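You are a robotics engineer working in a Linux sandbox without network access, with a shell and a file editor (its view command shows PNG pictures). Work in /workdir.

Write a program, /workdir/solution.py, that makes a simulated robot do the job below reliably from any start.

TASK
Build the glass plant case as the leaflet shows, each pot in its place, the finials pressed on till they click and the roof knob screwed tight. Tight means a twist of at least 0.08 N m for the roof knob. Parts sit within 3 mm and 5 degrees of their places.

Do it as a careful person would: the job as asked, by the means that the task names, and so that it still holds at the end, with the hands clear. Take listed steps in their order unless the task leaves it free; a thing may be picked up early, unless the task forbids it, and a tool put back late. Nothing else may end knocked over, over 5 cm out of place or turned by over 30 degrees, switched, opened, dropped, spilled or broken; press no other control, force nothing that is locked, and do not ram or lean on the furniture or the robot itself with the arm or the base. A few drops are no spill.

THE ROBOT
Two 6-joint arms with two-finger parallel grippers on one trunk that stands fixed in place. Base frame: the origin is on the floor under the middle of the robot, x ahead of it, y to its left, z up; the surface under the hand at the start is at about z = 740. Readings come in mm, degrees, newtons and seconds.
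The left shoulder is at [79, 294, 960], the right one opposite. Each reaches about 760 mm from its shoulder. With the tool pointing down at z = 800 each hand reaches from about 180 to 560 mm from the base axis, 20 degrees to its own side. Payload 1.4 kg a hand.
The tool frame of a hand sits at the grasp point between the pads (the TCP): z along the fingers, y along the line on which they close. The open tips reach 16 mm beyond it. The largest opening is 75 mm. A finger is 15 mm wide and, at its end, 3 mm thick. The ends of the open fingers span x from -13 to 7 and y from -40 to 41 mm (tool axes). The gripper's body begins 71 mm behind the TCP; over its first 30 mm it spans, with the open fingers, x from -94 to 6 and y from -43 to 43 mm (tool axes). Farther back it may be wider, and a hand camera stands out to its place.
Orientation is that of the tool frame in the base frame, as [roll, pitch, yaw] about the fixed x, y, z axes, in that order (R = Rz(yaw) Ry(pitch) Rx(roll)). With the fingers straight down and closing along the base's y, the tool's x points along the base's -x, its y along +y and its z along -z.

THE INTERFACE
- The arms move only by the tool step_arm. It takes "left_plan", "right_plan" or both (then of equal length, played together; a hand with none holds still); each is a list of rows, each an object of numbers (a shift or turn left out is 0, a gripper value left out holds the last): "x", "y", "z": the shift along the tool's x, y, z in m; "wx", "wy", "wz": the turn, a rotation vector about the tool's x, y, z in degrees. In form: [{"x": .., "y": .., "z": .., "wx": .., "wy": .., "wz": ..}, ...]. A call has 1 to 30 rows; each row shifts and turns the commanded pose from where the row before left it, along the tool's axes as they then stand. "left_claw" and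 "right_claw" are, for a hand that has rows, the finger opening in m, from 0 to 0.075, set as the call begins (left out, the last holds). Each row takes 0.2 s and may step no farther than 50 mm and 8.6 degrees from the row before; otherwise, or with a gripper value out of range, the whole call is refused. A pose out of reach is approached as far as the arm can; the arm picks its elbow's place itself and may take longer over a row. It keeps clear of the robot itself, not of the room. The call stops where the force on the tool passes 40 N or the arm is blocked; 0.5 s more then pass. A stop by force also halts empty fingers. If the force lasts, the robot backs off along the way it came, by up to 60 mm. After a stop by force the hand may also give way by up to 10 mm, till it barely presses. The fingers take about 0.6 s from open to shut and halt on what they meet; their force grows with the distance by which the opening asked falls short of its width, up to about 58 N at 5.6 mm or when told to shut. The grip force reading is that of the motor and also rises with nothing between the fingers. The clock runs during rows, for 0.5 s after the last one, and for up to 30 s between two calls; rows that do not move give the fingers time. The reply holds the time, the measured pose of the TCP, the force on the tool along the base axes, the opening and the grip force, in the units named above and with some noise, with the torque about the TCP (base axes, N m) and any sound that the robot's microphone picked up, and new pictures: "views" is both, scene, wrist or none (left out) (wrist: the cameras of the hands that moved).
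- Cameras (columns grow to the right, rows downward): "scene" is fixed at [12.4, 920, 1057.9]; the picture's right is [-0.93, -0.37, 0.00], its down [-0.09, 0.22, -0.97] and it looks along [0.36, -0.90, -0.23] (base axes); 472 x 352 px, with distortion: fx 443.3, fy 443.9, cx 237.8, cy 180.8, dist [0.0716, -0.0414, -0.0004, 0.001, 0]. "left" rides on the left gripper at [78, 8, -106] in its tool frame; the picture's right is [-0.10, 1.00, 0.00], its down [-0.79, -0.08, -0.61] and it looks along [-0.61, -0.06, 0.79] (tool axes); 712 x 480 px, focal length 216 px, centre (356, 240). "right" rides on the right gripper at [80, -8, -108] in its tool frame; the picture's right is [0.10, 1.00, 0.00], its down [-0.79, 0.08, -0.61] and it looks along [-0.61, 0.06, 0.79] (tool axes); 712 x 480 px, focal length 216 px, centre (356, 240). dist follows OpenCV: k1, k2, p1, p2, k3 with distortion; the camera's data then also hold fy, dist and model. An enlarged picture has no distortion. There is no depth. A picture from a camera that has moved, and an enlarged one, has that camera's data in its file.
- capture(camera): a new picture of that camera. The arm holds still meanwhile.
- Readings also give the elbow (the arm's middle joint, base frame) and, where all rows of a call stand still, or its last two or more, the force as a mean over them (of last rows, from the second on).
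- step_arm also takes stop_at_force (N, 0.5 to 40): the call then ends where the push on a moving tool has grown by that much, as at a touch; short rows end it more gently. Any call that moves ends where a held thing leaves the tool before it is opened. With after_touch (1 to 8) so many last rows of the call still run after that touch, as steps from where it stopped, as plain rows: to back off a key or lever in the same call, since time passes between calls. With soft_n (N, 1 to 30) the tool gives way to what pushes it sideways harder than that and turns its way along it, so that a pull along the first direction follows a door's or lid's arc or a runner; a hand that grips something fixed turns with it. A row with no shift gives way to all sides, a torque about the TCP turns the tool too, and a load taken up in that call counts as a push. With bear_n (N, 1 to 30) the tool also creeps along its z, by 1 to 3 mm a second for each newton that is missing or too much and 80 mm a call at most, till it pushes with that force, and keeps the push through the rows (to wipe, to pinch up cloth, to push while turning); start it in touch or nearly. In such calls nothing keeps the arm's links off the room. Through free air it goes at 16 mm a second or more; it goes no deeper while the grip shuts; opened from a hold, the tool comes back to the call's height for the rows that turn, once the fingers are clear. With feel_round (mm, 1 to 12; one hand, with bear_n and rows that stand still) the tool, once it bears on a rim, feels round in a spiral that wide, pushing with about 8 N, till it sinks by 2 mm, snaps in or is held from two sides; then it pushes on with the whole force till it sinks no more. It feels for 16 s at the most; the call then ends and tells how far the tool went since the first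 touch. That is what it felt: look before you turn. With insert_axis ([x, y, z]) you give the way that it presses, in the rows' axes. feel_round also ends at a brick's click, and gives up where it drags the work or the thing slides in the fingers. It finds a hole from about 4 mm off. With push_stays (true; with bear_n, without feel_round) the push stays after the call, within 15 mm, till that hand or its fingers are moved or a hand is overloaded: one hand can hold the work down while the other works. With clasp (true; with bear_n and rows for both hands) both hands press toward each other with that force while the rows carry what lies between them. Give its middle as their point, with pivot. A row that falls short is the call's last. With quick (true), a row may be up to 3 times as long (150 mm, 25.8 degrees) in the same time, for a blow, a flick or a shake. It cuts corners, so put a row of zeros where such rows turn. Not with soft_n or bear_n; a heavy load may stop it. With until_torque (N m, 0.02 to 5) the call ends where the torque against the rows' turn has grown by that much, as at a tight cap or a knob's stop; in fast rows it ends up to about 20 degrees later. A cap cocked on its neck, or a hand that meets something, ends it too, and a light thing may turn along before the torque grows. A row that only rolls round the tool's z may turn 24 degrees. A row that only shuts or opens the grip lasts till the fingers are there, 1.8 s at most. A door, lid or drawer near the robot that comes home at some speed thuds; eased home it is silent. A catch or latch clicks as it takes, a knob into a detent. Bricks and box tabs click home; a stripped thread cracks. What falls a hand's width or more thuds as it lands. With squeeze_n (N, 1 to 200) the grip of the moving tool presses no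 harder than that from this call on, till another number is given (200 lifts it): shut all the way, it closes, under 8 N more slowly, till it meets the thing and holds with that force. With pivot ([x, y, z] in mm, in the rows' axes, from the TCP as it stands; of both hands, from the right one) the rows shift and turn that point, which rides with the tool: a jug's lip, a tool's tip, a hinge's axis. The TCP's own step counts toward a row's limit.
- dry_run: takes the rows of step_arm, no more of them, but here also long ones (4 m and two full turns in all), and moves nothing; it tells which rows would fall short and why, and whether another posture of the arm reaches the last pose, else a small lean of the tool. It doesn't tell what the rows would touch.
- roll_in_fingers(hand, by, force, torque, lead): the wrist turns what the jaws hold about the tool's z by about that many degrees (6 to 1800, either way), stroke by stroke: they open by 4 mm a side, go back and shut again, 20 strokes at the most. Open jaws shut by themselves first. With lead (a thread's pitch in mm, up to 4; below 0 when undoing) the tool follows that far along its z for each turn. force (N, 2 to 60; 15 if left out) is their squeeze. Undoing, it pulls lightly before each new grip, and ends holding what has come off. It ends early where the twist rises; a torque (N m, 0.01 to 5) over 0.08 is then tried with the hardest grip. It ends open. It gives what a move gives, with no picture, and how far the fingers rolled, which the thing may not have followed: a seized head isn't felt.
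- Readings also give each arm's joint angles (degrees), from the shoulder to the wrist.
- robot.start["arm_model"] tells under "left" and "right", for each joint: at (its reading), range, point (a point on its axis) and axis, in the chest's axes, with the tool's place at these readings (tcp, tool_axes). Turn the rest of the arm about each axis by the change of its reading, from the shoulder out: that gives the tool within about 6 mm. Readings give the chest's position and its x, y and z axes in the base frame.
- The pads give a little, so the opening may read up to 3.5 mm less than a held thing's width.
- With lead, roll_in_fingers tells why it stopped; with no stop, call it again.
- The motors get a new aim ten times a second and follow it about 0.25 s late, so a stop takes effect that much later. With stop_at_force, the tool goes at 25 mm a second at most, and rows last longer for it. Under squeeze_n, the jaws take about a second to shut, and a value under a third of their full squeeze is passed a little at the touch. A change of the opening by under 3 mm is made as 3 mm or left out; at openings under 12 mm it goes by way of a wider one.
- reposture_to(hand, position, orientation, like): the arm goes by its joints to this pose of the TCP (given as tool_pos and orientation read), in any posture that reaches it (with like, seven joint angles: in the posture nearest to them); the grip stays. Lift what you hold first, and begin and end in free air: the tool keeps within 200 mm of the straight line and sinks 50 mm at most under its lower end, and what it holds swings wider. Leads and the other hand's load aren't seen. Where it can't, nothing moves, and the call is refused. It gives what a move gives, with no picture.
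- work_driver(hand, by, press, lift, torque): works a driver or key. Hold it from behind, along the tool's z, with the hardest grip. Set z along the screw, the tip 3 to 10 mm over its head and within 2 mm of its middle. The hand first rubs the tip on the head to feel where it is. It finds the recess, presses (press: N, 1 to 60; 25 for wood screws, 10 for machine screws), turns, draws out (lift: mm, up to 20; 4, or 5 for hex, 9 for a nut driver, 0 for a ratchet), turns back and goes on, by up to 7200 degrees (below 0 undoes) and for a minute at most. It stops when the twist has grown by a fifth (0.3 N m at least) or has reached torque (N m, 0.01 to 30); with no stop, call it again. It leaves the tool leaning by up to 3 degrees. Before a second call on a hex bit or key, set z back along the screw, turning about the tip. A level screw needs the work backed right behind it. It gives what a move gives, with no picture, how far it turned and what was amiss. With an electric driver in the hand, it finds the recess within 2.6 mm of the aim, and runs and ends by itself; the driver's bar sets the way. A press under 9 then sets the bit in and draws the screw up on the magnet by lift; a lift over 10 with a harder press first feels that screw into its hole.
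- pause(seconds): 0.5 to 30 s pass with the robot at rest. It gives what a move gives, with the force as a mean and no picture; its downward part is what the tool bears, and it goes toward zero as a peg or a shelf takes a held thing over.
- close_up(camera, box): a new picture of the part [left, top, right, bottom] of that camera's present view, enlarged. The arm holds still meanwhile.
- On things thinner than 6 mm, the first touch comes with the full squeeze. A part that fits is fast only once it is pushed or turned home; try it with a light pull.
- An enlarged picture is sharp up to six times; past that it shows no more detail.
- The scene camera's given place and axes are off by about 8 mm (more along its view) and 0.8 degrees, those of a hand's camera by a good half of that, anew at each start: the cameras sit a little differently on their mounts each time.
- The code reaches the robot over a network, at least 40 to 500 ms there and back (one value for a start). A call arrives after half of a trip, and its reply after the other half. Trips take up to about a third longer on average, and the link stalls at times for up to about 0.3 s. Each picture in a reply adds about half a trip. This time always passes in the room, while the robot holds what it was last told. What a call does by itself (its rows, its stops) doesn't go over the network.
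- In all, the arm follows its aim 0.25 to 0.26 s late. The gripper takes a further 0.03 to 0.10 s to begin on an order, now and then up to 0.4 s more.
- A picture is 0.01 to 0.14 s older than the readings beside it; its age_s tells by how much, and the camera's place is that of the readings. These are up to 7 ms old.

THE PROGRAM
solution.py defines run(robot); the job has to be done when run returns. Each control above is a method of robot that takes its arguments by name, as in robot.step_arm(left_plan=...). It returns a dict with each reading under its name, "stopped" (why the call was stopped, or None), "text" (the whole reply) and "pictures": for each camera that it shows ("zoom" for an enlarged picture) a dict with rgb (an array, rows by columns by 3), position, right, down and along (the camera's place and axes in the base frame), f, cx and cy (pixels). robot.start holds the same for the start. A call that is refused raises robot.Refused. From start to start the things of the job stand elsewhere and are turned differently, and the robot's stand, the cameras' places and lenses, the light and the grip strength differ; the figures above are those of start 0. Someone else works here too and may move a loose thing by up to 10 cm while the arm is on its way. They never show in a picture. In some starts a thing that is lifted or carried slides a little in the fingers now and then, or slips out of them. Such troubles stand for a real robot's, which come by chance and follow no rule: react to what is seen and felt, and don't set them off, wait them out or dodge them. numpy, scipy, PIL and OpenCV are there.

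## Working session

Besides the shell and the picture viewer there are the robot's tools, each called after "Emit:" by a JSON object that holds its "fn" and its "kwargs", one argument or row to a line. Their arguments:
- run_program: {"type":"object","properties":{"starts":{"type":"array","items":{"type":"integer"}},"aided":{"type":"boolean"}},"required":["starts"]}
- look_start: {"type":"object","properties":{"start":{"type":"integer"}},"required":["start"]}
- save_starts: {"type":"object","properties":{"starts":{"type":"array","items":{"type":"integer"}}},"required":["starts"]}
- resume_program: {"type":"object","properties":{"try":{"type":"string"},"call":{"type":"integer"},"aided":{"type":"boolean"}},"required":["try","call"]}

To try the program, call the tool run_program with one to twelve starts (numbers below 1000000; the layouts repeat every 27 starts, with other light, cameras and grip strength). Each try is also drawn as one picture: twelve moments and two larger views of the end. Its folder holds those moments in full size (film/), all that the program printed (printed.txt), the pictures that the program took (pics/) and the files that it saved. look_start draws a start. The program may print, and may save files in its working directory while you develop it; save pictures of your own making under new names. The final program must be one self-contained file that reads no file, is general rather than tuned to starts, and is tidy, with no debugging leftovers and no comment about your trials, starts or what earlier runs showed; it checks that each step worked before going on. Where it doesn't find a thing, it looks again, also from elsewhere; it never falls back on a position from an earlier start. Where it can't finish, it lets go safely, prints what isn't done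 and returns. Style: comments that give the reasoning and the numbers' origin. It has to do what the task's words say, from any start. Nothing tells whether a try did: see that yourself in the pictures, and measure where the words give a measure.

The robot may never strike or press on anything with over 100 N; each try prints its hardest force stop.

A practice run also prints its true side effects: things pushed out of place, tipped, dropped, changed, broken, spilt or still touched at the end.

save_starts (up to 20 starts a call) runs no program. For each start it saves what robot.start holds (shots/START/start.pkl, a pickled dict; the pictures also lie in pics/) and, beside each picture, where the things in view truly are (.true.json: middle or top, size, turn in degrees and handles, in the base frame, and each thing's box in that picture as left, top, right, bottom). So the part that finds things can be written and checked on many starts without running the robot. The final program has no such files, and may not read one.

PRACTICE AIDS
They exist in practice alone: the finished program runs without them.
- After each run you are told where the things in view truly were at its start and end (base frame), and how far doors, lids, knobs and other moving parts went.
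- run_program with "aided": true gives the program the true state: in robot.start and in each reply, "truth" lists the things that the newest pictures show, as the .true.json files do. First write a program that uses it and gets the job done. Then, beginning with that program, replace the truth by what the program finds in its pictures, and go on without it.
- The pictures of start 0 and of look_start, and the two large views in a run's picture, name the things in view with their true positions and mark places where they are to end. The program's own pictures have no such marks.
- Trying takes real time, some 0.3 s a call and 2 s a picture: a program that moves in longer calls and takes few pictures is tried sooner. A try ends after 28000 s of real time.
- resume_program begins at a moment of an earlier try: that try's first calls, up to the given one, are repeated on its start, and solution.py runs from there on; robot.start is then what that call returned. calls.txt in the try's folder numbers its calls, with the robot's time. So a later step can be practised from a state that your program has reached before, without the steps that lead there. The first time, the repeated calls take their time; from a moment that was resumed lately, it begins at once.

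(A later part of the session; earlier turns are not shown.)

```bash
cd /workdir; wc -l dev/src/*.py; cat dev/src/80_job.py
```

```text
    13 dev/src/00_head.py
   251 dev/src/10_geom.py
   128 dev/src/20_kin.py
   192 dev/src/30_parts.py
   113 dev/src/35_kinds.py
   214 dev/src/40_vision.py
   111 dev/src/42_search.py
    49 dev/src/45_calib.py
   141 dev/src/50_arm.py
   196 dev/src/60_bench.py
   237 dev/src/65_survey.py
   316 dev/src/70_plan.py
   266 dev/src/75_hands.py
   287 dev/src/80_job.py
  2514 total


# ---------------------------------------------------------------------------------------------
# The job, in the leaflet's order
# ---------------------------------------------------------------------------------------------

class Job(Hands):
    def __init__(self, robot):
        super().__init__(robot)
        self.leg = None  # the latest one
        self.waiting = []  # parts for which room is being made
        self.front = 1  # which of the plinth's long sides faces the robot

    @contextlib.contextmanager
    def optional(self):
        """For what only makes the job easier: trouble just ends it, unless a hand is left loaded."""
        try:
            yield
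        except Trouble:
            if any(map(self.carried, self.arms)):
                raise

    def make_room(self, thing):
        """Sees to it that a hand can get at a part: puts its neighbours aside, or draws it in."""
        near = sorted((other for other in self.loose() if other not in self.waiting + [thing]),
                      key=lambda other: norm(other.middle - thing.middle))[:4]
        choices = [others for count in (0, 1, 2) for others in itertools.combinations(near, count)]
        small = thing.shape.radius < 45 and not self.frame.base
        for rake, others in itertools.product((False, True) if small else (False,), choices):
            solids = self.solids([thing, *others] + [self.frame] * rake)
            if self.rake_way(thing, solids) if rake else self.takeable(thing, solids):
                break
        else:
            return
        kept_clear, waiting = self.kept_clear, self.waiting
        try:
            self.waiting = waiting + [thing]
            self.kept_clear = kept_clear + [block(235, 110, 0, 50, -105) @ shift(*-thing.pose[:2, 3], -TABLE)]
            for other in others:
                self.carry(other, None)
            if rake:
                self.rake(thing)
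        finally:
            self.kept_clear, self.waiting = kept_clear, waiting

    def rake(self, thing):
        frame = self.frame
        self.look_again(thing)
        way = self.rake_way(thing, self.solids([thing, frame]))
        if way:
            self.carry(frame, way[0])
            near = way[1] @ inverse(way[0].pose) @ frame.pose
            self.drag(frame, frame, self.slide_leg(frame, frame, near, self.solids([thing, frame]))[1])
            thing.put(shift(*raked(thing, frame.pose) - thing.middle) @ thing.pose)
            self.carry(frame, None)
            self.look_again(thing)

    def fetch(self, thing, seat, detour, failed):
        """Looks once more where a part is, and picks it up for its next leg."""
        if thing.lost:
            self.locate(thing)
        for _ in range(3):
            self.make_room(thing)
            leg = self.plan(thing, seat, detour, failed)
            like = leg.arm.joints_for(thing.pose @ leg.grip @ shift(z=-100))
            if not self.look_again(thing.base or thing, leg.arm, like):
                break
        self.leg = leg
        self.take(thing, leg)

    def recover(self, thing, troubles):
        """After trouble with a part: gets the hand into free air and finds out how things stand."""
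        leg = self.leg
        if thing.base in self.arms and leg.arm.slipped:
            thing.put(thing.pose)
            self.withdraw(leg.arm, thing.kind.back, leg.opening, 1)
            self.locate(thing, [leg.seat])
        elif thing.base in self.arms:
            if leg.seat.base:
                depth = leg.seat.entry + 12 - self.height(thing, leg.seat.pose)
                if depth > 3 and norm(thing.pose[:2, 3] - leg.seat.pose[:2, 3]) < 20:
                    leg.arm.slide(raised(leg.arm.pose, depth), stride=15)
                self.look_again(leg.seat.base)
        elif thing.base and troubles > 1:
            self.look_again(thing.base)
            self.locate(thing, [leg.seat] if leg else [])

    def carry(self, thing, seat):
        """Brings a part to its seat, by as many legs as it takes; with no seat, out of the way."""
        self.leg = self.leg if thing.base in self.arms else None
        legs, failed, upset = 0, [], False
        while legs < 7:
            try:
                if upset:
                    upset = False
                    self.recover(thing, len(failed))
                detour = DETOUR * (1 + legs)
                if thing.base in self.arms:
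                    self.leg = self.plan(thing, seat, detour, failed, self.leg)
                else:
                    self.fetch(thing, seat, detour, failed)
                if thing.base in self.arms:
                    self.set_down(thing, self.leg)
                    if self.leg.seat is seat or not seat:
                        return
                legs += 1
            except Trouble:
                failed, upset = failed + [self.leg] * (3 if thing.lost else 1), True  # two searches at most
                if len(failed) > 5:
                    raise
        raise Trouble("the %s could not be brought to its place" % thing.name)

    def clear_way(self, thing, goal, stuck):
        """Puts aside what is in a thing's way. What cannot be moved is added to `stuck`."""
        for other in self.in_the_way(thing, goal):
            if other not in stuck:
                with self.optional():
                    self.plan(other, None)
                    self.carry(other, None)
                if other in self.in_the_way(thing, goal, 5):
                    stuck.append(other)
                    return False
        return True

    def drag(self, thing, handle, leg):
        """Slides a thing over the table to the leg's seat, by a handle that is part of it."""
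        arm = leg.arm
        local = self.grasp(handle, leg) @ inverse(handle.pose) @ thing.pose
        try:
            tool = leg.seat.pose @ inverse(local)
            arm.slide(tool, stride=16)
            # The soft arm trails by up to 3 mm for each newton of friction, which is made up for.
            for _ in range(3):
                off = gap(tool, arm.pose)[0]
                if off < 5 or arm.nudge(tool, (0, 0, 0), min(0.9, 25 / off)):
                    break
        finally:
            thing.lay(arm.pose @ local)
            arm.held_width = 0.0
            self.let_go(arm, handle)
        self.look_again(thing, arm)

    def reserve(self, site):
        """Keeps what is put aside from where the plinth and the rack will go."""
        self.kept_clear = self.swept(self.plinth, site) + self.swept(self.rack, self.rack_site())
        self.coming = block(104, 79, 0, 190)[None] @ inverse(site)

    def site_plinth(self):
        plinth, stuck = self.plinth, [self.rack, self.stand, self.easel]
        for _ in range(8):
            leg = self.best_site(stuck)
            if not leg:
                break
            self.reserve(leg.seat.pose)
            with self.optional():
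                if self.clear_way(plinth, leg.seat.pose, stuck) and not self.look_again(plinth, leg.arm):
                    self.drag(plinth, plinth, leg)
        self.reserve(plinth.pose)
        self.front = 1 if plinth.pose[0, 1] > 0 else -1

    def site_rack(self):
        """Pulls the rack by its first pane as far as is needed, and takes it back by the last."""
        rack = self.rack
        for _ in range(4):
            site, panes = self.rack_site(), self.family(rack)[1:]
            if gap(site, rack.pose)[0] < 1:
                return
            with self.optional():
                self.clear_way(rack, site, [self.plinth, self.stand, self.easel])
                if not self.look_again(rack):
                    pane = min(panes, key=lambda pane: pane.local[1, 3])
                    cost, leg = self.slide_leg(rack, pane, site, self.solids([rack, *panes]))
                    if np.isfinite(cost):
                        self.rack_home = rack.pose if self.rack_home is None else self.rack_home
                        self.drag(rack, pane, leg)

    def gather(self):
        """Moves the parts that the case would shut in, or that lie out of reach, while there is
        room and the frame is at hand."""
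        for thing in (self.frame, self.knob, *self.finials, self.roof):
            with self.optional():
                if thing.lost:
                    self.locate(thing)
                later = np.concatenate([self.solids(self.loose() + self.posts + self.panes), self.coming])
                if not self.takeable(thing, later):
                    self.carry(thing, None)

    def plant(self, colour):
        """The leaflet shows the case with a long side to the front, which is the one nearer to the
        robot: orange and blue stand at the back, orange and yellow on the left."""
        x, y = {"orange": (-36, 22), "blue": (36, 22), "yellow": (-36, -22), "white": (36, -22)}[colour]
        seat = Seat(shift(self.front * x, self.front * y, 6), self.plinth, 14, 1.0, 6)
        pot = next(pot for pot in self.pots if colour in pot.name)
        if not self.takeable(pot, self.solids(self.loose())):
            self.site_rack()
        self.carry(pot, seat)

    def fit_next(self, things, seats):
        """Takes the part that is easiest to get at to the hardest of the free seats."""
        loose = [thing for thing in things if thing.base is not self.plinth]
        thing = min(loose, key=lambda thing: min(norm(thing.middle - (*arm.kin.base, TABLE)) for arm in self.arms))
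        seat = self.hardest(thing.kind, seats)
        self.carry(thing, seat)
        return thing, seat

    def fit_pane(self, pane):
        self.site_rack()
        self.carry(pane, self.hardest(pane.kind, self.grooves[pane.kind]))

    def fit_finial(self):
        """The leaning hand that brings a finial is too soft to press it home, so it is gripped
        anew from above."""
        finial, pin = self.fit_next(self.finials, self.pins)
        failed = []
        while not self.leg.arm.clicked:
            if len(failed) > 3:
                raise Trouble("a finial did not click")
            self.leg = self.plan(finial, pin, np.inf, failed)
            failed.append(self.leg)
            try:
                self.press_on(finial, self.leg)
            except Trouble:
                self.look_again(self.plinth)
                self.locate(finial, [pin])
                if not finial.base:
                    self.carry(finial, pin)

    def fit_knob(self):
        seat = self.seats[KNOB]
        for last_chance in (False, False, True):
            if not self.knob.base:
                self.carry(self.knob, seat)
            try:
                return self.screw_on(self.knob)
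            except Trouble:
                if last_chance:
                    raise
                self.look_again(self.plinth)
                self.locate(self.knob, [seat])

    def stand_down(self):
        """Puts down what a hand still holds, and takes both hands clear."""
        for arm in sorted(self.arms, key=lambda arm: arm.parked):
            held = self.carried(arm)
            with contextlib.suppress(Trouble):
                if held:
                    self.carry(held, None)
            with contextlib.suppress(Trouble):
                if self.carried(arm):
                    self.abandon(arm, held)
                self.park(arm)

    def abandon(self, arm, thing):
        """Lowers a part that nothing will take till it rests on what is below, and leaves it there."""
        arm.slide(raised(arm.pose, TABLE - apply(thing.pose, thing.shape.hull)[:, 2].min() - 5), stop_at_force=8)
        thing.put(thing.pose)
        self.let_go(arm, thing)

    def steps(self):
        yield "finding the parts", self.survey
        yield "bringing the plinth within reach", self.site_plinth
        yield "the grid", functools.partial(self.carry, self.grid, self.seats[GRID])
        for colour in POT_COLOURS:
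            yield "the %s pot" % colour, functools.partial(self.plant, colour)
        yield "the posts", self.gather
        for _ in range(4):
            yield "the posts", functools.partial(self.fit_next, self.posts, self.sockets)
        for pane in self.panes[::-1]:  # the nearest is the handle by which the rack is moved
            yield "the panes", functools.partial(self.fit_pane, pane)
        yield "the frame", self.gather
        yield "the frame", functools.partial(self.carry, self.frame, self.seats[FRAME])
        for _ in range(4):
            yield "the finials", self.fit_finial
        yield "the roof", functools.partial(self.carry, self.roof, self.seats[ROOF])
        yield "the knob", self.fit_knob


def run(robot):
    job = Job(robot)
    steps = list(job.steps())
    try:
        while steps:
            steps[0][1]()
            del steps[0]
    except (Trouble, robot.Refused) as trouble:
        print("Stopped, because %s. Not done: %s." % (trouble, ", ".join(dict(steps))))
    job.stand_down()
```

```bash
cd /workdir; cat dev/src/70_plan.py
```

```text
# ---------------------------------------------------------------------------------------------
# Planning: which hand takes a part in which way, and where the plinth has to stand for that
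# ---------------------------------------------------------------------------------------------

LIFT = 26  # a part is lifted straight by this much: the holders' holes are up to 20 mm deep
THREAD = 5.2  # how far the knob sinks as it is screwed on, in about six turns
DETOUR = 0.9  # the cost of putting a part down on the way; an easy hold costs about 0.3


class Seat:
    """A place for a part, on the table or in a `base`.

    entry:  how far above that place the part may first touch what guides it
    aim:    how well it has to be aimed there
    home:   a part that comes to rest lower than this is in; one that rests higher is caught
    guides: the kinds of things in the base that tell best where the place is
    """

    def __init__(self, local, base=None, entry=0.0, aim=0.8, home=3.5, guides=()):
        self.local, self.base = local, base
        self.entry, self.aim, self.home, self.guides = entry, aim, home, guides

    @property
    def pose(self):
        return self.base.pose @ self.local if self.base else self.local


class Leg:
    """One carry: the arm, its pose in the part's frame, its opening, and the seat with the spin
    about z at which the part arrives there. `choice` is the hold's place in a table of costs."""

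    def __init__(self, arm, grip, opening, seat, spin=np.eye(4), choice=None):
        self.arm, self.grip, self.opening = arm, grip, opening
        self.seat, self.spin, self.choice = seat, spin, choice


def raked(thing, frames):
    """Where the middle of a small part ends when the frame that lies round it is moved there."""
    inside = np.clip(place_of(inverse(frames), thing.middle), (-57, -32, 0), (57, 32, 40))
    return (frames[..., :3, :3] @ inside[..., None])[..., 0] + frames[..., :3, 3]


class Planner(Survey):
    def __init__(self, robot):
        super().__init__(robot)
        plinth = self.plinth
        self.kept_clear = []  # solids over the ways of the plinth and the rack
        self.coming = np.zeros((0, PLANES, 4))  # the room that the finished case will take
        self.rack_home = None  # where the rack stood before it was pulled
        self.rng = np.random.default_rng(0)
        self.sockets = [Seat(shift(x, y, 7), plinth, 17, home=6) for x, y in SOCKETS]
        # A pane has to pass the posts' pins, which end 131 mm above the plinth's top.
        groove = functools.partial(Seat, base=plinth, entry=131, home=5, guides=(PLINTH, POST))
        self.grooves = {LONG_PANE: [groove(shift(0, y, 24)) for y in (55, -55)],
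                        SHORT_PANE: [groove(flat_pose(x, 0, 24, 90)) for x in (80, -80)]}
        self.pins = [Seat(shift(x, y, 144), plinth, 11, home=6, guides=(FRAME, POST)) for x, y in SOCKETS]
        self.seats = {GRID: Seat(shift(z=6), plinth, 18, 1.1),
                      FRAME: Seat(shift(z=134), plinth, 21, 1.0, guides=(POST,)),
                      ROOF: Seat(shift(z=137), plinth, 29, 1.1, 3, (FRAME,)),
                      KNOB: Seat(shift(z=199.5 + THREAD), plinth, 3, 0.6, 1.3, (FRAME, FINIAL))}
        slots = [Seat(pane.local, self.rack, 20, home=6) for pane in self.panes]
        holes = [Seat(post.local, self.stand, 17, home=6) for post in self.posts]
        self.holes = {POST: holes + self.sockets, SHORT_PANE: slots[:2], LONG_PANE: slots[2:]}

    def ease(self, kind, poses, rise, solids=None):
        """Costs [pose, arm, spin, grip] of holding a thing at these poses: for joints near their
        limits, a leaning hand and, if solids are given, little room and a blocked view."""
        poses = np.reshape(poses, (-1, 4, 4))
        spins = kind.spins if lean_of(poses[0]) < 45 else kind.spins[:1]
        tools = poses[:, None, None] @ spins[:, None] @ kind.grips
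        path = np.array([tools, tools @ shift(z=-kind.back), raised(tools, rise)])
        costs = []
        for arm in self.arms:
            q = arm.joints_for(path)
            slack = arm.kin.slack(q).min(0)
            cost = np.where(slack > 1.5, np.exp(-np.abs(slack) / 7), np.inf) + ((180 - lean_of(tools)) / 90) ** 2
            cost[..., kind.exact:] += 0.15
            cost[..., kind.askew] += 0.6
            for opening in np.unique(kind.openings) if solids is not None else ():
                some = np.isfinite(cost) & (kind.openings == opening)
                if some.any():
                    room = self.clearance(arm, q[:, some], opening, solids).reshape(3, -1).min(0)
                    cost[some] += np.where(room > -1, 0.9 * np.exp(-np.abs(room + 1) / 4), np.inf)
                    eyes = place_of(path[1][some], arm.model.given_mount[:3, 3])
                    cost[some] += np.mean([hidden(solids, point, eyes, -1)
                                           for point in apply(poses[0], thinned(kind.shape.hull, 7))], 0)
            costs.append(cost)
        return np.stack(costs, 1)

    def takeable(self, thing, solids):
        return np.isfinite(self.ease(thing.kind, thing.pose, LIFT, solids)).any()

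    def loose(self):
        """The parts that lie on the table by themselves."""
        return [thing for thing in self.things
                if len(thing.kind.grips) and not (thing.base or thing.lost or thing is self.plinth)]

    def is_free(self, seat):
        return all(norm(thing.pose[:3, 3] - seat.pose[:3, 3]) > 5 for thing in self.things)

    def ground(self, without=()):
        """The things on the table as plain boxes."""
        return [thing.shape.bounds @ inverse(thing.pose) for thing in self.things
                if not (thing in without or thing.base or thing.lost)]

    def spots(self, thing):
        """Free seats where a part may be put down and taken anew. Room that is kept clear is only
        used if there is no other."""
        holes = [seat for seat in self.holes.get(thing.kind, ()) if self.is_free(seat)]
        if thing.kind in self.holes and lean_of(thing.pose) < 45:
            return holes
        x, y, yaw = self.rng.uniform((200, -560, 0), (680, 600, 360), (16000, 3)).T
        yaw[::2] = 90 * np.round(yaw[::2] / 90)  # a large part fits best along the table's edge
        stances = np.array([thing.kind.stances[0], thing.stance(thing.pose)])
        poses = flat_pose(x, y, TABLE, yaw) @ stances[self.rng.integers(0, 2, len(x))]
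        poses = poses[norm(poses[:, :2, 3] - thing.pose[:2, 3], axis=1) > 15]
        for avoided in (self.ground([thing]), self.kept_clear):
            free = poses
            for point in (thing.shape.middle, *self.rng.permutation(thing.shape.filling)):
                points = place_of(free, point) * [1, 1, 0] + [0, 0, TABLE + 5]
                free = free[(depth_outside(np.array(avoided), points) > 12) & (self.on_mat(points) > 3)]
            poses = free if len(free) > 2 or avoided is not self.kept_clear else poses
        return holes + [Seat(pose, aim=4, home=6) for pose in poses[:200]]

    def plan(self, thing, seat, detour=DETOUR, failed=(), held=None):
        """The next leg towards the seat: straight there, or to a spot where it can be taken in a
        better way or by the other hand. Without a seat, just to any free spot. The legs that have
        `failed` blur the costs, so that they are not tried over and over. `held` is the leg under way."""
        kind, now = thing.kind, self.solids([thing])
        later = now if seat else np.concatenate([now, self.coming])

        def costs_at(seat, solids=now):
            costs = self.ease(kind, seat.pose, max(seat.entry + 12, LIFT), solids)[0]
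            if seat is self.seats[KNOB]:  # the hand has to go on turning from there
                costs = costs + 0.15 * sum(np.isinf(np.roll(costs, spins, 1)) for spins in range(1, 11))
            if seat.base:
                costs[..., kind.exact:] = np.inf
            for leg in filter(None, failed):
                costs[leg.choice[0], :, leg.choice[2]] += 0.15
            return costs + self.rng.uniform(0, 0.15 * len(failed), costs.shape)

        if held:
            here = np.full((2, kind.fold, len(kind.grips)), np.inf)
            here[held.choice] = 0
        else:
            here = costs_at(Seat(thing.pose))
        start, best = here.min(1), (np.inf,)
        if seat:
            there = costs_at(seat)
            end = there.min(1)
            best = ((start + end).min(), seat, there)

        def by_way_of(costs):
            hold = costs.min(-2)
            onward = (hold + end).min((-2, -1)) if seat else hold.min((-2, -1))
            # Where no single stop will do, one that gets the part into easy reach is a step ahead.
            return (start + hold).min((-2, -1)) + np.minimum(onward, hold.min((-2, -1)) + 6) + detour

        if not seat or best[0] > start.min() + end.min() + detour:
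            spots = self.spots(thing)
            rough = [by_way_of(self.ease(kind, spot.pose, LIFT)[0]) for spot in spots]
            for count, index in enumerate(np.argsort(rough)[:60]):
                costs = costs_at(spots[index], later)
                best = min(best, (by_way_of(costs), spots[index], costs), key=lambda way: way[0])
                if count >= 8 and best[0] < 5:
                    break
        if not np.isfinite(best[0]):
            raise Trouble("no hand can carry the %s" % thing.name)
        _, seat, there = best
        arm, grip = np.unravel_index((start + there.min(1)).argmin(), start.shape)
        first, last = here[arm, :, grip].argmin(), there[arm, :, grip].argmin()
        return Leg(self.arms[arm], kind.spins[first] @ kind.grips[grip], kind.openings[grip], seat,
                   kind.spins[last] @ inverse(kind.spins[first]), (arm, first, grip))

    def hardest(self, kind, seats):
        """Of the free seats the one that is hardest to reach: it goes first, while there is room."""
        seats = [seat for seat in seats if self.is_free(seat)]
        costs = self.ease(kind, [seat.pose for seat in seats], seats[0].entry + 12)
        arm = self.ease(kind, [thing.pose for thing in self.things if thing.kind is kind and thing.base is not self.plinth],
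                        LIFT).min((0, 2, 3)).argmin()
        return seats[costs[:, arm, :, :kind.exact].min((1, 2)).argmax()]

    def turnable(self, arm, tools, knob):
        q = arm.joints_for(tools)
        return (arm.kin.slack(q) > 2) & (self.clearance(arm, q, 40, self.solids([knob])) > 1)

    def stroke(self, knob):
        """The arm and the tool poses for the longest clockwise turn of the knob. The fingers are
        44 mm off the wrist's axis, so turning takes reach, of which a leaning hand has more. They
        hold deep, since the knob will sink."""
        ways = []
        for arm, lean in itertools.product(self.arms, (0, 15, 30)):
            grip = pinches((0, 0, 18 - THREAD), 7, (lean,))[0] @ shift(x=3)
            tools = knob.pose @ turn(Z_AXIS, -np.arange(0, 540, 6)) @ grip
            fine = self.turnable(arm, tools, knob) & self.turnable(arm, tools @ shift(z=-KNOB.back), knob)
            for first in np.flatnonzero(fine[:60]):
                count = np.logical_and.accumulate(fine[first:first + 26]).sum()
                ways.append((6 * count - 2 * lean, arm, tools[first:first + count]))
        if not ways:
            raise Trouble("no hand can turn the knob")
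        return max(ways, key=lambda way: way[0])[1:]

    def slide_leg(self, thing, handle, goal, solids):
        """The cost and the leg for sliding a thing to a goal by a handle that is part of it."""
        kind, poses = handle.kind, between(thing.pose, goal, np.linspace(0, 1, 3)) @ inverse(thing.pose) @ handle.pose
        costs = sum(self.ease(kind, pose, 0, solids)[0] for pose in poses)
        arm, spin, grip = np.unravel_index(costs.argmin(), costs.shape)
        return costs.min(), Leg(self.arms[arm], kind.spins[spin] @ kind.grips[grip], kind.openings[grip], Seat(goal))

    def rake_way(self, thing, solids):
        """How the frame may serve to draw in a small part that lies out of reach: the seat at
        which it is laid round the part and the one to which it is pulled, or None."""
        base = min((arm.kin.base for arm in self.arms), key=lambda base: norm(thing.middle[:2] - base))
        yaw, x, y, aside, pull = combinations(range(0, 180, 15), (-43, 0, 43), (-21, 0, 21), range(-30, 31, 15), (60, 90))
        far = flat_pose(*thing.middle[:2], TABLE, yaw) @ shift(-x, -y)
        way = turn(Z_AXIS, bearing(base - thing.middle[:2]) + aside)[:, :3, 0] * pull[:, None]
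        near = shift(*way.T) @ far
        drawn = norm(raked(thing, near)[:, :2] - base, axis=1)
        fits = drawn < 660
        for part in np.linspace(0, 1.2, 7):
            points = apply(shift(*part * way[fits].T) @ far[fits], rectangle(92, 67, 5, 8)[:, :3])
            fits[fits] = depth_outside(solids[1:], points).min(1, initial=99) > 9
        for index in np.flatnonzero(fits)[np.argsort(norm(far[fits, :2, 3] - base, axis=1))[:10]]:
            frame = Thing("frame", FRAME, far[index])
            if self.slide_leg(frame, frame, near[index], solids)[0] < 4:
                return Seat(far[index], entry=2 * (thing.middle[2] - TABLE), aim=3, home=6), near[index]
        return None

    def rack_site(self):
        """Where the rack has to stand for the farthest pane in it, and to free the pots behind it;
        with the last pane it goes back. The wrist lies in the plane of a pane that the hand grips,
        so no lean of the hand helps with one that is out of reach."""
        now, family = self.rack.pose, self.family(self.rack)
        home = now if self.rack_home is None else self.rack_home
        pane = max(family[1:], key=lambda pane: pane.local[1, 3])
        pulls = np.arange(0, 200, 8)
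        # A pull may end 14 mm short, since the pane rocks in its slot and the arm gives.
        sites, ends = (np.concatenate([[now], home @ shift(y=-ways)]) for ways in (pulls, np.maximum(pulls - 14, 0)))
        groove = self.hardest(pane.kind, self.grooves[pane.kind])
        there = np.minimum(self.ease(pane.kind, groove.pose, groove.entry + 12).min(2), 2)
        costs = (np.maximum(self.ease(pane.kind, ends @ pane.local, LIFT).min(2), 0.22) + there).min((1, 2))
        costs += gap(home, sites)[0] / (500 if family[2:] else 60) + 0.2 * (np.arange(len(sites)) > 0)
        rack = np.concatenate([thing.shape.solids @ inverse(thing.pose) for thing in family]) @ now
        behind = [pot for pot in self.loose() if pot.kind is POT and place_of(inverse(home), pot.middle)[1] > 50]
        for index in np.argsort(costs):
            if all(self.takeable(pot, np.concatenate([self.FIXED, rack @ inverse(ends[index])])) for pot in behind):
                return sites[index]
        return sites[costs.argmin()]

    def swept(self, thing, goal):
        return list(thing.shape.bounds @ inverse(between(thing.pose, goal, np.linspace(0, 1, 8))))

    def in_the_way(self, thing, goal, room=10):
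        solids = np.array(self.swept(thing, goal))
        others = [other for other in self.things if not (other is thing or other.base or other.lost)]
        return [other for other in others
                if depth_outside(solids, apply(other.pose, other.shape.filling) * [1, 1, 0] + [0, 0, TABLE + 5]).min() < room]

    def site_costs(self, sites):
        """How hard the building is with the plinth at each of these poses."""
        total = np.zeros(len(sites))
        jobs = [(POST, self.sockets), *self.grooves.items(), (FINIAL, self.pins)]
        for kind, seats in jobs + [(kind, [self.seats[kind]]) for kind in (FRAME, ROOF, KNOB)]:
            # Panes can't be handed over, and posts only by way of a socket.
            holder = {POST: self.stand, LONG_PANE: self.rack, SHORT_PANE: self.rack}.get(kind)
            extra = np.zeros(2)
            if holder:
                extra[np.argmax([norm(holder.middle[:2] - arm.kin.base) for arm in self.arms])] = 1 if kind is POST else 9
            for seat in seats:
                costs = self.ease(kind.sparse, sites @ seat.local, seat.entry + 12).min((2, 3))
                # A seat that is only just in reach may turn out not to be.
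                total += np.minimum((costs + 3 * np.maximum(costs - 0.4, 0) + extra).min(1), 9)
        return total

    def best_site(self, stuck):
        """Where the plinth should stand, and the leg that drags it there (None if it does).
        Things in the way can be put aside, except those that are `stuck`."""
        plinth, now = self.plinth, self.plinth.pose
        x, y, spin = combinations(range(280, 470, 20), range(-60, 260, 24), range(-36, 37, 12))
        sites = flat_pose(x, y, TABLE, yaw_of(now) + spin)
        holders = self.swept(self.rack, self.rack_site())
        holders += [thing.shape.bounds @ inverse(thing.pose) for thing in (self.stand, self.easel)]
        points = apply(sites, plinth.shape.filling[plinth.shape.filling[:, 2] < 5] + (0, 0, 5))
        room, inside = depth_outside(np.array(holders), points).min(1), self.on_mat(points).min(1)

        # Pulled by a wall, the plinth swings round like a trailer; its weight bears about 100 mm
        # from its middle. A hold will do if that swing is about the wanted one.
        holds = (PLINTH.spins[:, None] @ PLINTH.grips).reshape(-1, 4, 4)
        held = place_of(holds, (0, 0, 7))
        lever, way = held @ now[:3, :3].T, apply(sites, held) - apply(now, held)
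        before, length = wrapped(bearing(lever) - bearing(way)), norm(lever[:, :2], axis=1)
        decay = np.exp(-norm(way, axis=2) * length / (length ** 2 + 100 ** 2))
        swing = 2 * np.degrees(np.arctan(np.tan(np.radians(before) / 2) * decay)) - before
        awkward = ((swing - spin[:, None]) / 8) ** 2 + (before / 110) ** 4

        keep = (room > 12) & (inside > -22) & (awkward.min(1) < 1.5)  # the table has a rim beyond the mat
        keep &= (gap(now, sites)[0] > 18) | (spin != 0)  # a drag is not more exact than that
        sites, awkward = sites[keep], awkward[keep]
        costs = (self.site_costs(sites) + gap(now, sites)[0] / 250 + np.exp(-room[keep] / 20)
                 + np.maximum(-inside[keep], 0) / 30)
        best = (self.site_costs(now[None])[0] - 0.7, None)
        here = self.ease(PLINTH, now, 0, self.solids([plinth]))[0].reshape(2, -1)
        for index in np.argsort(costs)[:40]:
            site = sites[index]
            others = self.in_the_way(plinth, site)
            cost = costs[index] + sum(np.inf if other in stuck else 0.3 + other.shape.radius / 100
                                      for other in others)
            if cost < best[0]:
                there = self.ease(PLINTH, site, 0, self.solids([plinth] + others))[0].reshape(2, -1)
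                hold = here + there + awkward[index]
                arm, grip = np.unravel_index(hold.argmin(), hold.shape)
                leg = Leg(self.arms[arm], holds[grip], PLINTH.openings[0], Seat(site))
                best = min(best, (cost + hold.min() / 2, leg), key=lambda way: way[0])
        return best[1]
```

```bash
cd /workdir; cat dev/src/75_hands.py
```

```text
# ---------------------------------------------------------------------------------------------
# Taking and setting down. The last millimetres always go by what the hand's own camera sees of
# the part and of its seat, so that the arm's remaining errors cancel.
# ---------------------------------------------------------------------------------------------

class Hands(Planner):
    def see(self, things, views, doubt, pose=None):
        """Fits things that are fixed to one another; unless that is clear, also with more doubt."""
        shape, blockers = as_one(things), self.blockers(things)
        views = [view.behind(blockers) for view in views]
        best, to_beat = None, 0.42 if things[0] is self.roof else 0.5  # its white ribs fade against the case
        for factor in (1, 3, 7):
            fit = fit_pose(shape, things[0].pose if pose is None else pose, factor * doubt, views)
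            if fit.good(to_beat):
                best, to_beat = fit.pose, fit.share + 0.06
                if fit.share > (0.65 if fit.surprise < 1.8 else 0.84):
                    break
        if best is None:
            raise Trouble("the %s is not where it was expected" % things[0].name)
        return best

    def can_show(self, view, thing):
        return len(visible_edges(thing.shape, thing.pose, view.behind(self.blockers([thing])))) > 45

    def look_again(self, thing, arm=None, like=None):
        """Looks from well above at a thing on the table. Says whether it had moved."""
        before = thing.pose
        view = self.look_at(thing.middle, thing.shape.radius + 55, self.family(thing), arm and [arm], like)
        merit, seen, _ = self.judge(thing, before, [view], 4)
        thing.put(NOWHERE)
        if merit < 0.75:  # a holder that is off by one hole would still fit quite well
            search = Search([view.behind(self.blockers())], 4, before[:2, 3], [thing.shape.radius + 110] * 2)
            rival = self.guesses(thing, search, thing.kind.stances, 4)[0]
            if rival[0] > merit + 0.08:
                merit, seen, _ = rival
        if merit > 0.45:
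            thing.lay(seen)
        elif not self.look_for([thing], before[:3, 3]):
            if not len(thing.kind.grips) or thing is self.plinth:
                thing.put(before)  # what it holds is still to be kept clear of
            raise Trouble("the %s was not found" % thing.name)
        # Of the poses that look alike, the one nearest to the old one is the true one.
        if lean_of(thing.pose) < 45:
            thing.put(min(thing.pose @ thing.kind.spins, key=lambda pose: gap(pose, before)[1]))
        return norm(place_of(before, thing.shape.middle) - thing.middle) > 8 or gap(before, thing.pose)[1] > 8

    def locate(self, thing, seats=()):
        """Finds a part that is not where it should be: in a hole near by, or on the table."""
        near = self.plinth.middle if thing.lost else thing.middle
        thing.put(NOWHERE)
        seats = [seat for seat in (*seats, *self.holes.get(thing.kind, ()))
                 if seat.base and self.is_free(seat) and norm(seat.pose[:2, 3] - near[:2]) < 150]
        for seat in sorted(seats, key=lambda seat: norm(seat.pose[:2, 3] - near[:2])):
            view = self.look_at(place_of(seat.pose, thing.shape.middle), thing.shape.radius + 30)
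            merit, seen, _ = self.judge(thing, seat.pose, [view], 2)
            if merit > 0.6 and gap(seen, seat.pose)[0] < 8:
                return thing.put(seat.pose, seat.base)
        if not self.look_for([thing], near):
            raise Trouble("the %s was not found" % thing.name)

    def withdraw(self, arm, distance, opening, wait=3):
        """Opens the fingers and draws them back along themselves, as far as the arm can."""
        arm.held_width = 0.0
        tools = arm.pose @ shift(z=-np.linspace(0, distance, 8))
        reached = np.logical_and.accumulate(arm.kin.slack(arm.joints_for(tools)) > -8)
        arm.slide(tools[max(reached.sum() - 1, 0)], stride=20, wait=wait, opening=max(opening, 13))

    def grasp(self, thing, leg):
        """Closes the fingers on a thing. Gives its pose in the tool frame."""
        arm, kind = leg.arm, thing.kind
        self.travel(arm, thing.pose @ leg.grip @ shift(z=-kind.back), opening=leg.opening)
        view = arm.view(thing.middle, thing.shape.radius + 25)
        doubt = table_doubt(thing.pose, view, 1.5)
        if thing.base:  # it may lean in its hole, a pane in its slot by 4 degrees
            doubt = np.hstack([doubt, np.diag([0, 0, 0, 2.5 if thing.base is self.rack else 0.6, 0.6, 0])])
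        # Where little of it can show from here, the look from above has to do.
        tool = (self.see([thing], [view], doubt) if self.can_show(view, thing) else thing.pose) @ leg.grip
        if gap(tool, thing.pose @ leg.grip)[0] > 12:
            raise Trouble("the %s has moved" % thing.name)
        try:
            # The joints follow unevenly, so all but a slight correction is made on its own.
            clear = tool @ shift(z=-kind.back)
            off, turned = gap(clear, arm.pose)
            if off + 2 * turned > 5:
                arm.slide(clear)
                arm.settle(clear, within=2)
            free = arm.force
            if (arm.slide(clear @ shift(z=8), tool, stride=20) or gap(tool, arm.pose)[0] > 9
                    or norm(arm.force - free) > 18):
                raise Trouble("the fingers could not get round the %s" % thing.name)
            arm.settle(tool, within=1.2)
            missed = to_vector(inverse(tool) @ arm.pose)
            arm.set_fingers(0)
            if not max(kind.width - 4.5, 1) < arm.width < leg.opening - 8 or norm(missed[:3]) > 4:
                raise Trouble("the fingers did not close well on the %s" % thing.name)
        except Trouble:
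            self.withdraw(arm, kind.back, leg.opening)
            raise
        arm.held_width = arm.width
        # The pads centre it and square it up; along them it stays as it was.
        return inverse(leg.grip @ from_vector(missed * [1, 0, 1, 0, 1, 0]))

    def take(self, thing, leg):
        """Lifts a part. Fingers that come askew turn it to lie along them, and it is left so."""
        local = self.grasp(thing, leg)
        if thing.kind.askew[leg.choice[2]]:
            self.let_go(leg.arm, thing)
        else:
            within = [] if thing.base else self.in_the_way(thing, thing.pose, 0)
            rise = max([LIFT] + [2 * (other.middle[2] - TABLE) + 5 for other in within])
            thing.local, thing.base = local, leg.arm
            leg.arm.slide(raised(leg.arm.aimed, rise + 3), stride=12)

    @staticmethod
    def feet(thing):
        """The corners of a part's foot, in its own frame."""
        x, y, _ = thing.shape.filling.max(0)
        return np.array([(a * x, b * y, 0) for a, b in CORNERS])

    def see_both(self, arm, thing, seat):
        """Looks at the held part and its seat, whole and close up. Gives the seat's pose."""
        feet = self.feet(thing)
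        views = [arm.view(thing.middle, max(thing.shape.radius + 20, 100 if seat.base else 0))]
        if seat.base:
            spots = apply(thing.pose, feet if thing.shape.radius > 76 else [(0, 0, 0)])
            spots = spots[::2] if feet[0, 1] < 5 else spots
            views += [arm.view(spot, 38) for spot in spots if len(spots) < 2 or views[0].shows(spot[None] + 0.0)]
        doubt = doubt_about(thing.pose, arm.pose, [1.2, 0.4, 1.2, 0.6, 1.5, 0.6])
        try:
            thing.put(self.see([thing], views, doubt), arm)
        except Trouble:
            if seat.base:
                raise
        if not seat.base:
            return seat.pose  # on the table it is set down by touch
        guides = [other for other in self.family(seat.base) if other.kind in seat.guides] or [seat.base]
        known = guides[0].pose
        off = self.see(guides, views, table_doubt(known, views[0], 1.0)) @ inverse(known)
        if seat is self.seats[KNOB]:  # the roof has a little play on the frame
            views = [view.behind(self.blockers([self.roof])) for view in views]
            play = np.diag([1.2, 1.2, 0.3, 0.1, 0.1, 0.5])
            off = fit_pose(ROOF.shape, off @ self.roof.pose, play, views).pose @ inverse(self.roof.pose)
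        return off @ seat.pose

    def hover(self, thing, leg):
        """Brings the part over its seat. Gives the pose at which it will be home, as seen from there."""
        arm, seat = leg.arm, leg.seat
        self.travel(arm, raised(seat.pose @ leg.spin, seat.entry + 12) @ inverse(thing.local))
        for _ in range(3):
            goal = self.see_both(arm, thing, seat) @ leg.spin
            above = raised(goal, seat.entry + 12)
            if norm(apply(above, self.feet(thing)) - apply(thing.pose, self.feet(thing)), axis=1).max() < 9:
                break
            arm.slide(above @ inverse(thing.local))
        return goal

    @staticmethod
    def height(thing, goal):
        return thing.middle[2] - place_of(goal, thing.shape.middle)[2]

    def lower(self, arm, thing, goal, seat):
        """Lowers the part till it rests on something, and gives its height there. The arm is a
        spring of about 2 N per mm, so the way that it lags behind its command tells of a touch
        better than its force reading."""
        feet = apply(thing.local, self.feet(thing))
        tool = goal @ inverse(thing.local)
        arm.slide(raised(tool, seat.entry + 4))
        arm.settle(raised(tool, seat.entry + 4), feet, seat.aim)
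        free, height, weight = min(arm.lag, 1), self.height(thing, goal), arm.force[2]
        while height > -4:
            # Short steps, so that being caught costs 25 N at most.
            step = np.clip(height + 6 - (arm.lag - free), 4, 9 if height > seat.entry - 32 else 13)
            stopped = arm.nudge(raised(tool, height), feet.mean(0), 0.4, step)
            before, height = height, self.height(thing, goal)
            slight = 2.5 if arm.force[2] - weight > 9 else 4.5 if before - height < 0.6 * step else 8
            if stopped or arm.lag - free > slight:
                break
        return height

    def press_on(self, thing, leg):
        """Grips a part where it sits and pushes harder and harder, till the click or to about 30 N.
        The wrist gives way under the push, so the tool is steered back to its line at each step."""
        arm = leg.arm
        foot = self.grasp(thing, leg)[:3, 3]
        tool, free = arm.pose, min(arm.force[2], 3)
        arm.held_width, arm.clicked = 0.0, False
        for _ in range(14):
            if (arm.clicked or arm.force[2] - free > 28
                    or arm.nudge(raised(tool, arm.pose[2, 3] - tool[2, 3]), foot, 0.7, 4)):
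                break
        self.let_go(arm, thing)

    def start_thread(self, arm, knob):
        """The knob sits on just the tip of its stud, and would fall at a touch, till it is turned."""
        axis = shift(*knob.pose[:3, 3])
        tools = axis @ turn(Z_AXIS, -np.arange(0, 200, 6)) @ inverse(axis) @ shift(*arm.sag) @ arm.aimed
        fine = np.logical_and.accumulate(self.turnable(arm, tools, knob))
        arm.follow(arm.joints_for(shift(*-arm.sag) @ tools[:max(fine.sum(), 1)]), 30, until_torque=0.3)

    def screw_on(self, knob):
        """Turns the knob stroke by stroke till it binds. Squeezing with 35 N, the pads slip on it at
        about 0.5 N m, which spares the thread; 0.2 N m stands clear of the reading's noise and is
        well over the 0.08 N m that count as tight."""
        arm, tools = self.stroke(knob)
        local = self.grasp(knob, Leg(arm, inverse(knob.pose) @ tools[0], KNOB.openings[0], None))
        axis = shift(*place_of(arm.pose @ local, (0, 0, 18)))
        tools = axis @ turn(Z_AXIS, -6 * np.arange(len(tools))) @ inverse(axis) @ arm.aimed
        arm.held_width, friction, tight = 0.0, None, False
        for _ in range(600 // len(tools)):  # ten turns
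            arm.set_fingers(0, squeeze_n=35)
            if arm.width < KNOB.width - 6:
                break
            if arm.follow(arm.joints_for(raised(tools, -2.5)), 45, until_torque=0.25):
                # A stop takes the strain off, so the twist is put on once more to be read at rest.
                arm.slide(axis @ turn(Z_AXIS, -9) @ inverse(axis) @ arm.pose, stride=12)
            friction = np.clip(arm.twist, 0, 0.15) if friction is None else friction
            tight = arm.twist - friction > 0.2
            if tight:
                break
            arm.follow(arm.joints_for(tools[gap(tools, arm.pose)[1].argmin()::-1]), 45, 3, opening=35)
        self.let_go(arm, knob)
        if not tight:
            raise Trouble("the knob did not get tight")
        knob.put(raised(self.seats[KNOB].pose, -THREAD), self.plinth)

    def let_go(self, arm, thing):
        """Takes the strain off the arm first, or it would spring against the part."""
        arm.slide(raised(shift(*-0.7 * arm.sag) @ arm.pose, -1))
        self.withdraw(arm, thing.kind.back, max(arm.width, thing.kind.width) + (20 if thing.kind is KNOB else 9))

    def check_seated(self, arm, thing, goal):
        """Looks whether the part has stayed where it was let go."""
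        view = arm.view(thing.middle, thing.shape.radius + 25)
        if not self.can_show(view, thing):
            return  # a pane may be hidden by a post; it was felt to be home
        doubt = np.hstack([table_doubt(goal, view, 1.0, 0.5), np.diag([0, 0, 0, 0.6, 0.6, 0])])
        seen = self.see([thing], [view], doubt, goal)
        off = place_of(seen, thing.shape.middle) - place_of(goal, thing.shape.middle)
        ray = unit(thing.middle - view.eye)
        off -= 0.6 * (off @ ray) * ray  # one picture tells the distance least well
        if norm(off[:2]) > 2.8 or abs(off[2]) > 4 or lean_of(inverse(goal) @ seen) > 4:
            thing.put(seen, thing.base)
            raise Trouble("the %s does not sit in its place" % thing.name)

    def set_down(self, thing, leg):
        arm, seat = leg.arm, leg.seat
        # If the seen place does not take it, places round that are tried.
        for x, y in ((0, 0), (0, 0), (1.2, 0), (-1.2, 0), (0, 1.2), (0, -1.2)):
            goal = shift(x, y) @ self.hover(thing, leg)
            arm.clicked = False
            height = self.lower(arm, thing, goal, seat)
            if seat is self.seats[KNOB]:  # it drops so little that only a picture can tell
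                height = self.height(thing, self.see_both(arm, thing, seat))
            if height < seat.home:
                break
            arm.slide(raised(goal, seat.entry + 12) @ inverse(thing.local), stride=15)
        else:
            raise Trouble("the %s does not go in" % thing.name)
        if seat is self.seats[KNOB]:
            self.start_thread(arm, thing)
        thing.put(seat.pose @ leg.spin, seat.base)
        self.let_go(arm, thing)
        if seat.base and seat not in (*self.pins, self.seats[KNOB]):  # those are yet to be made fast
            self.check_seated(arm, thing, goal)
```

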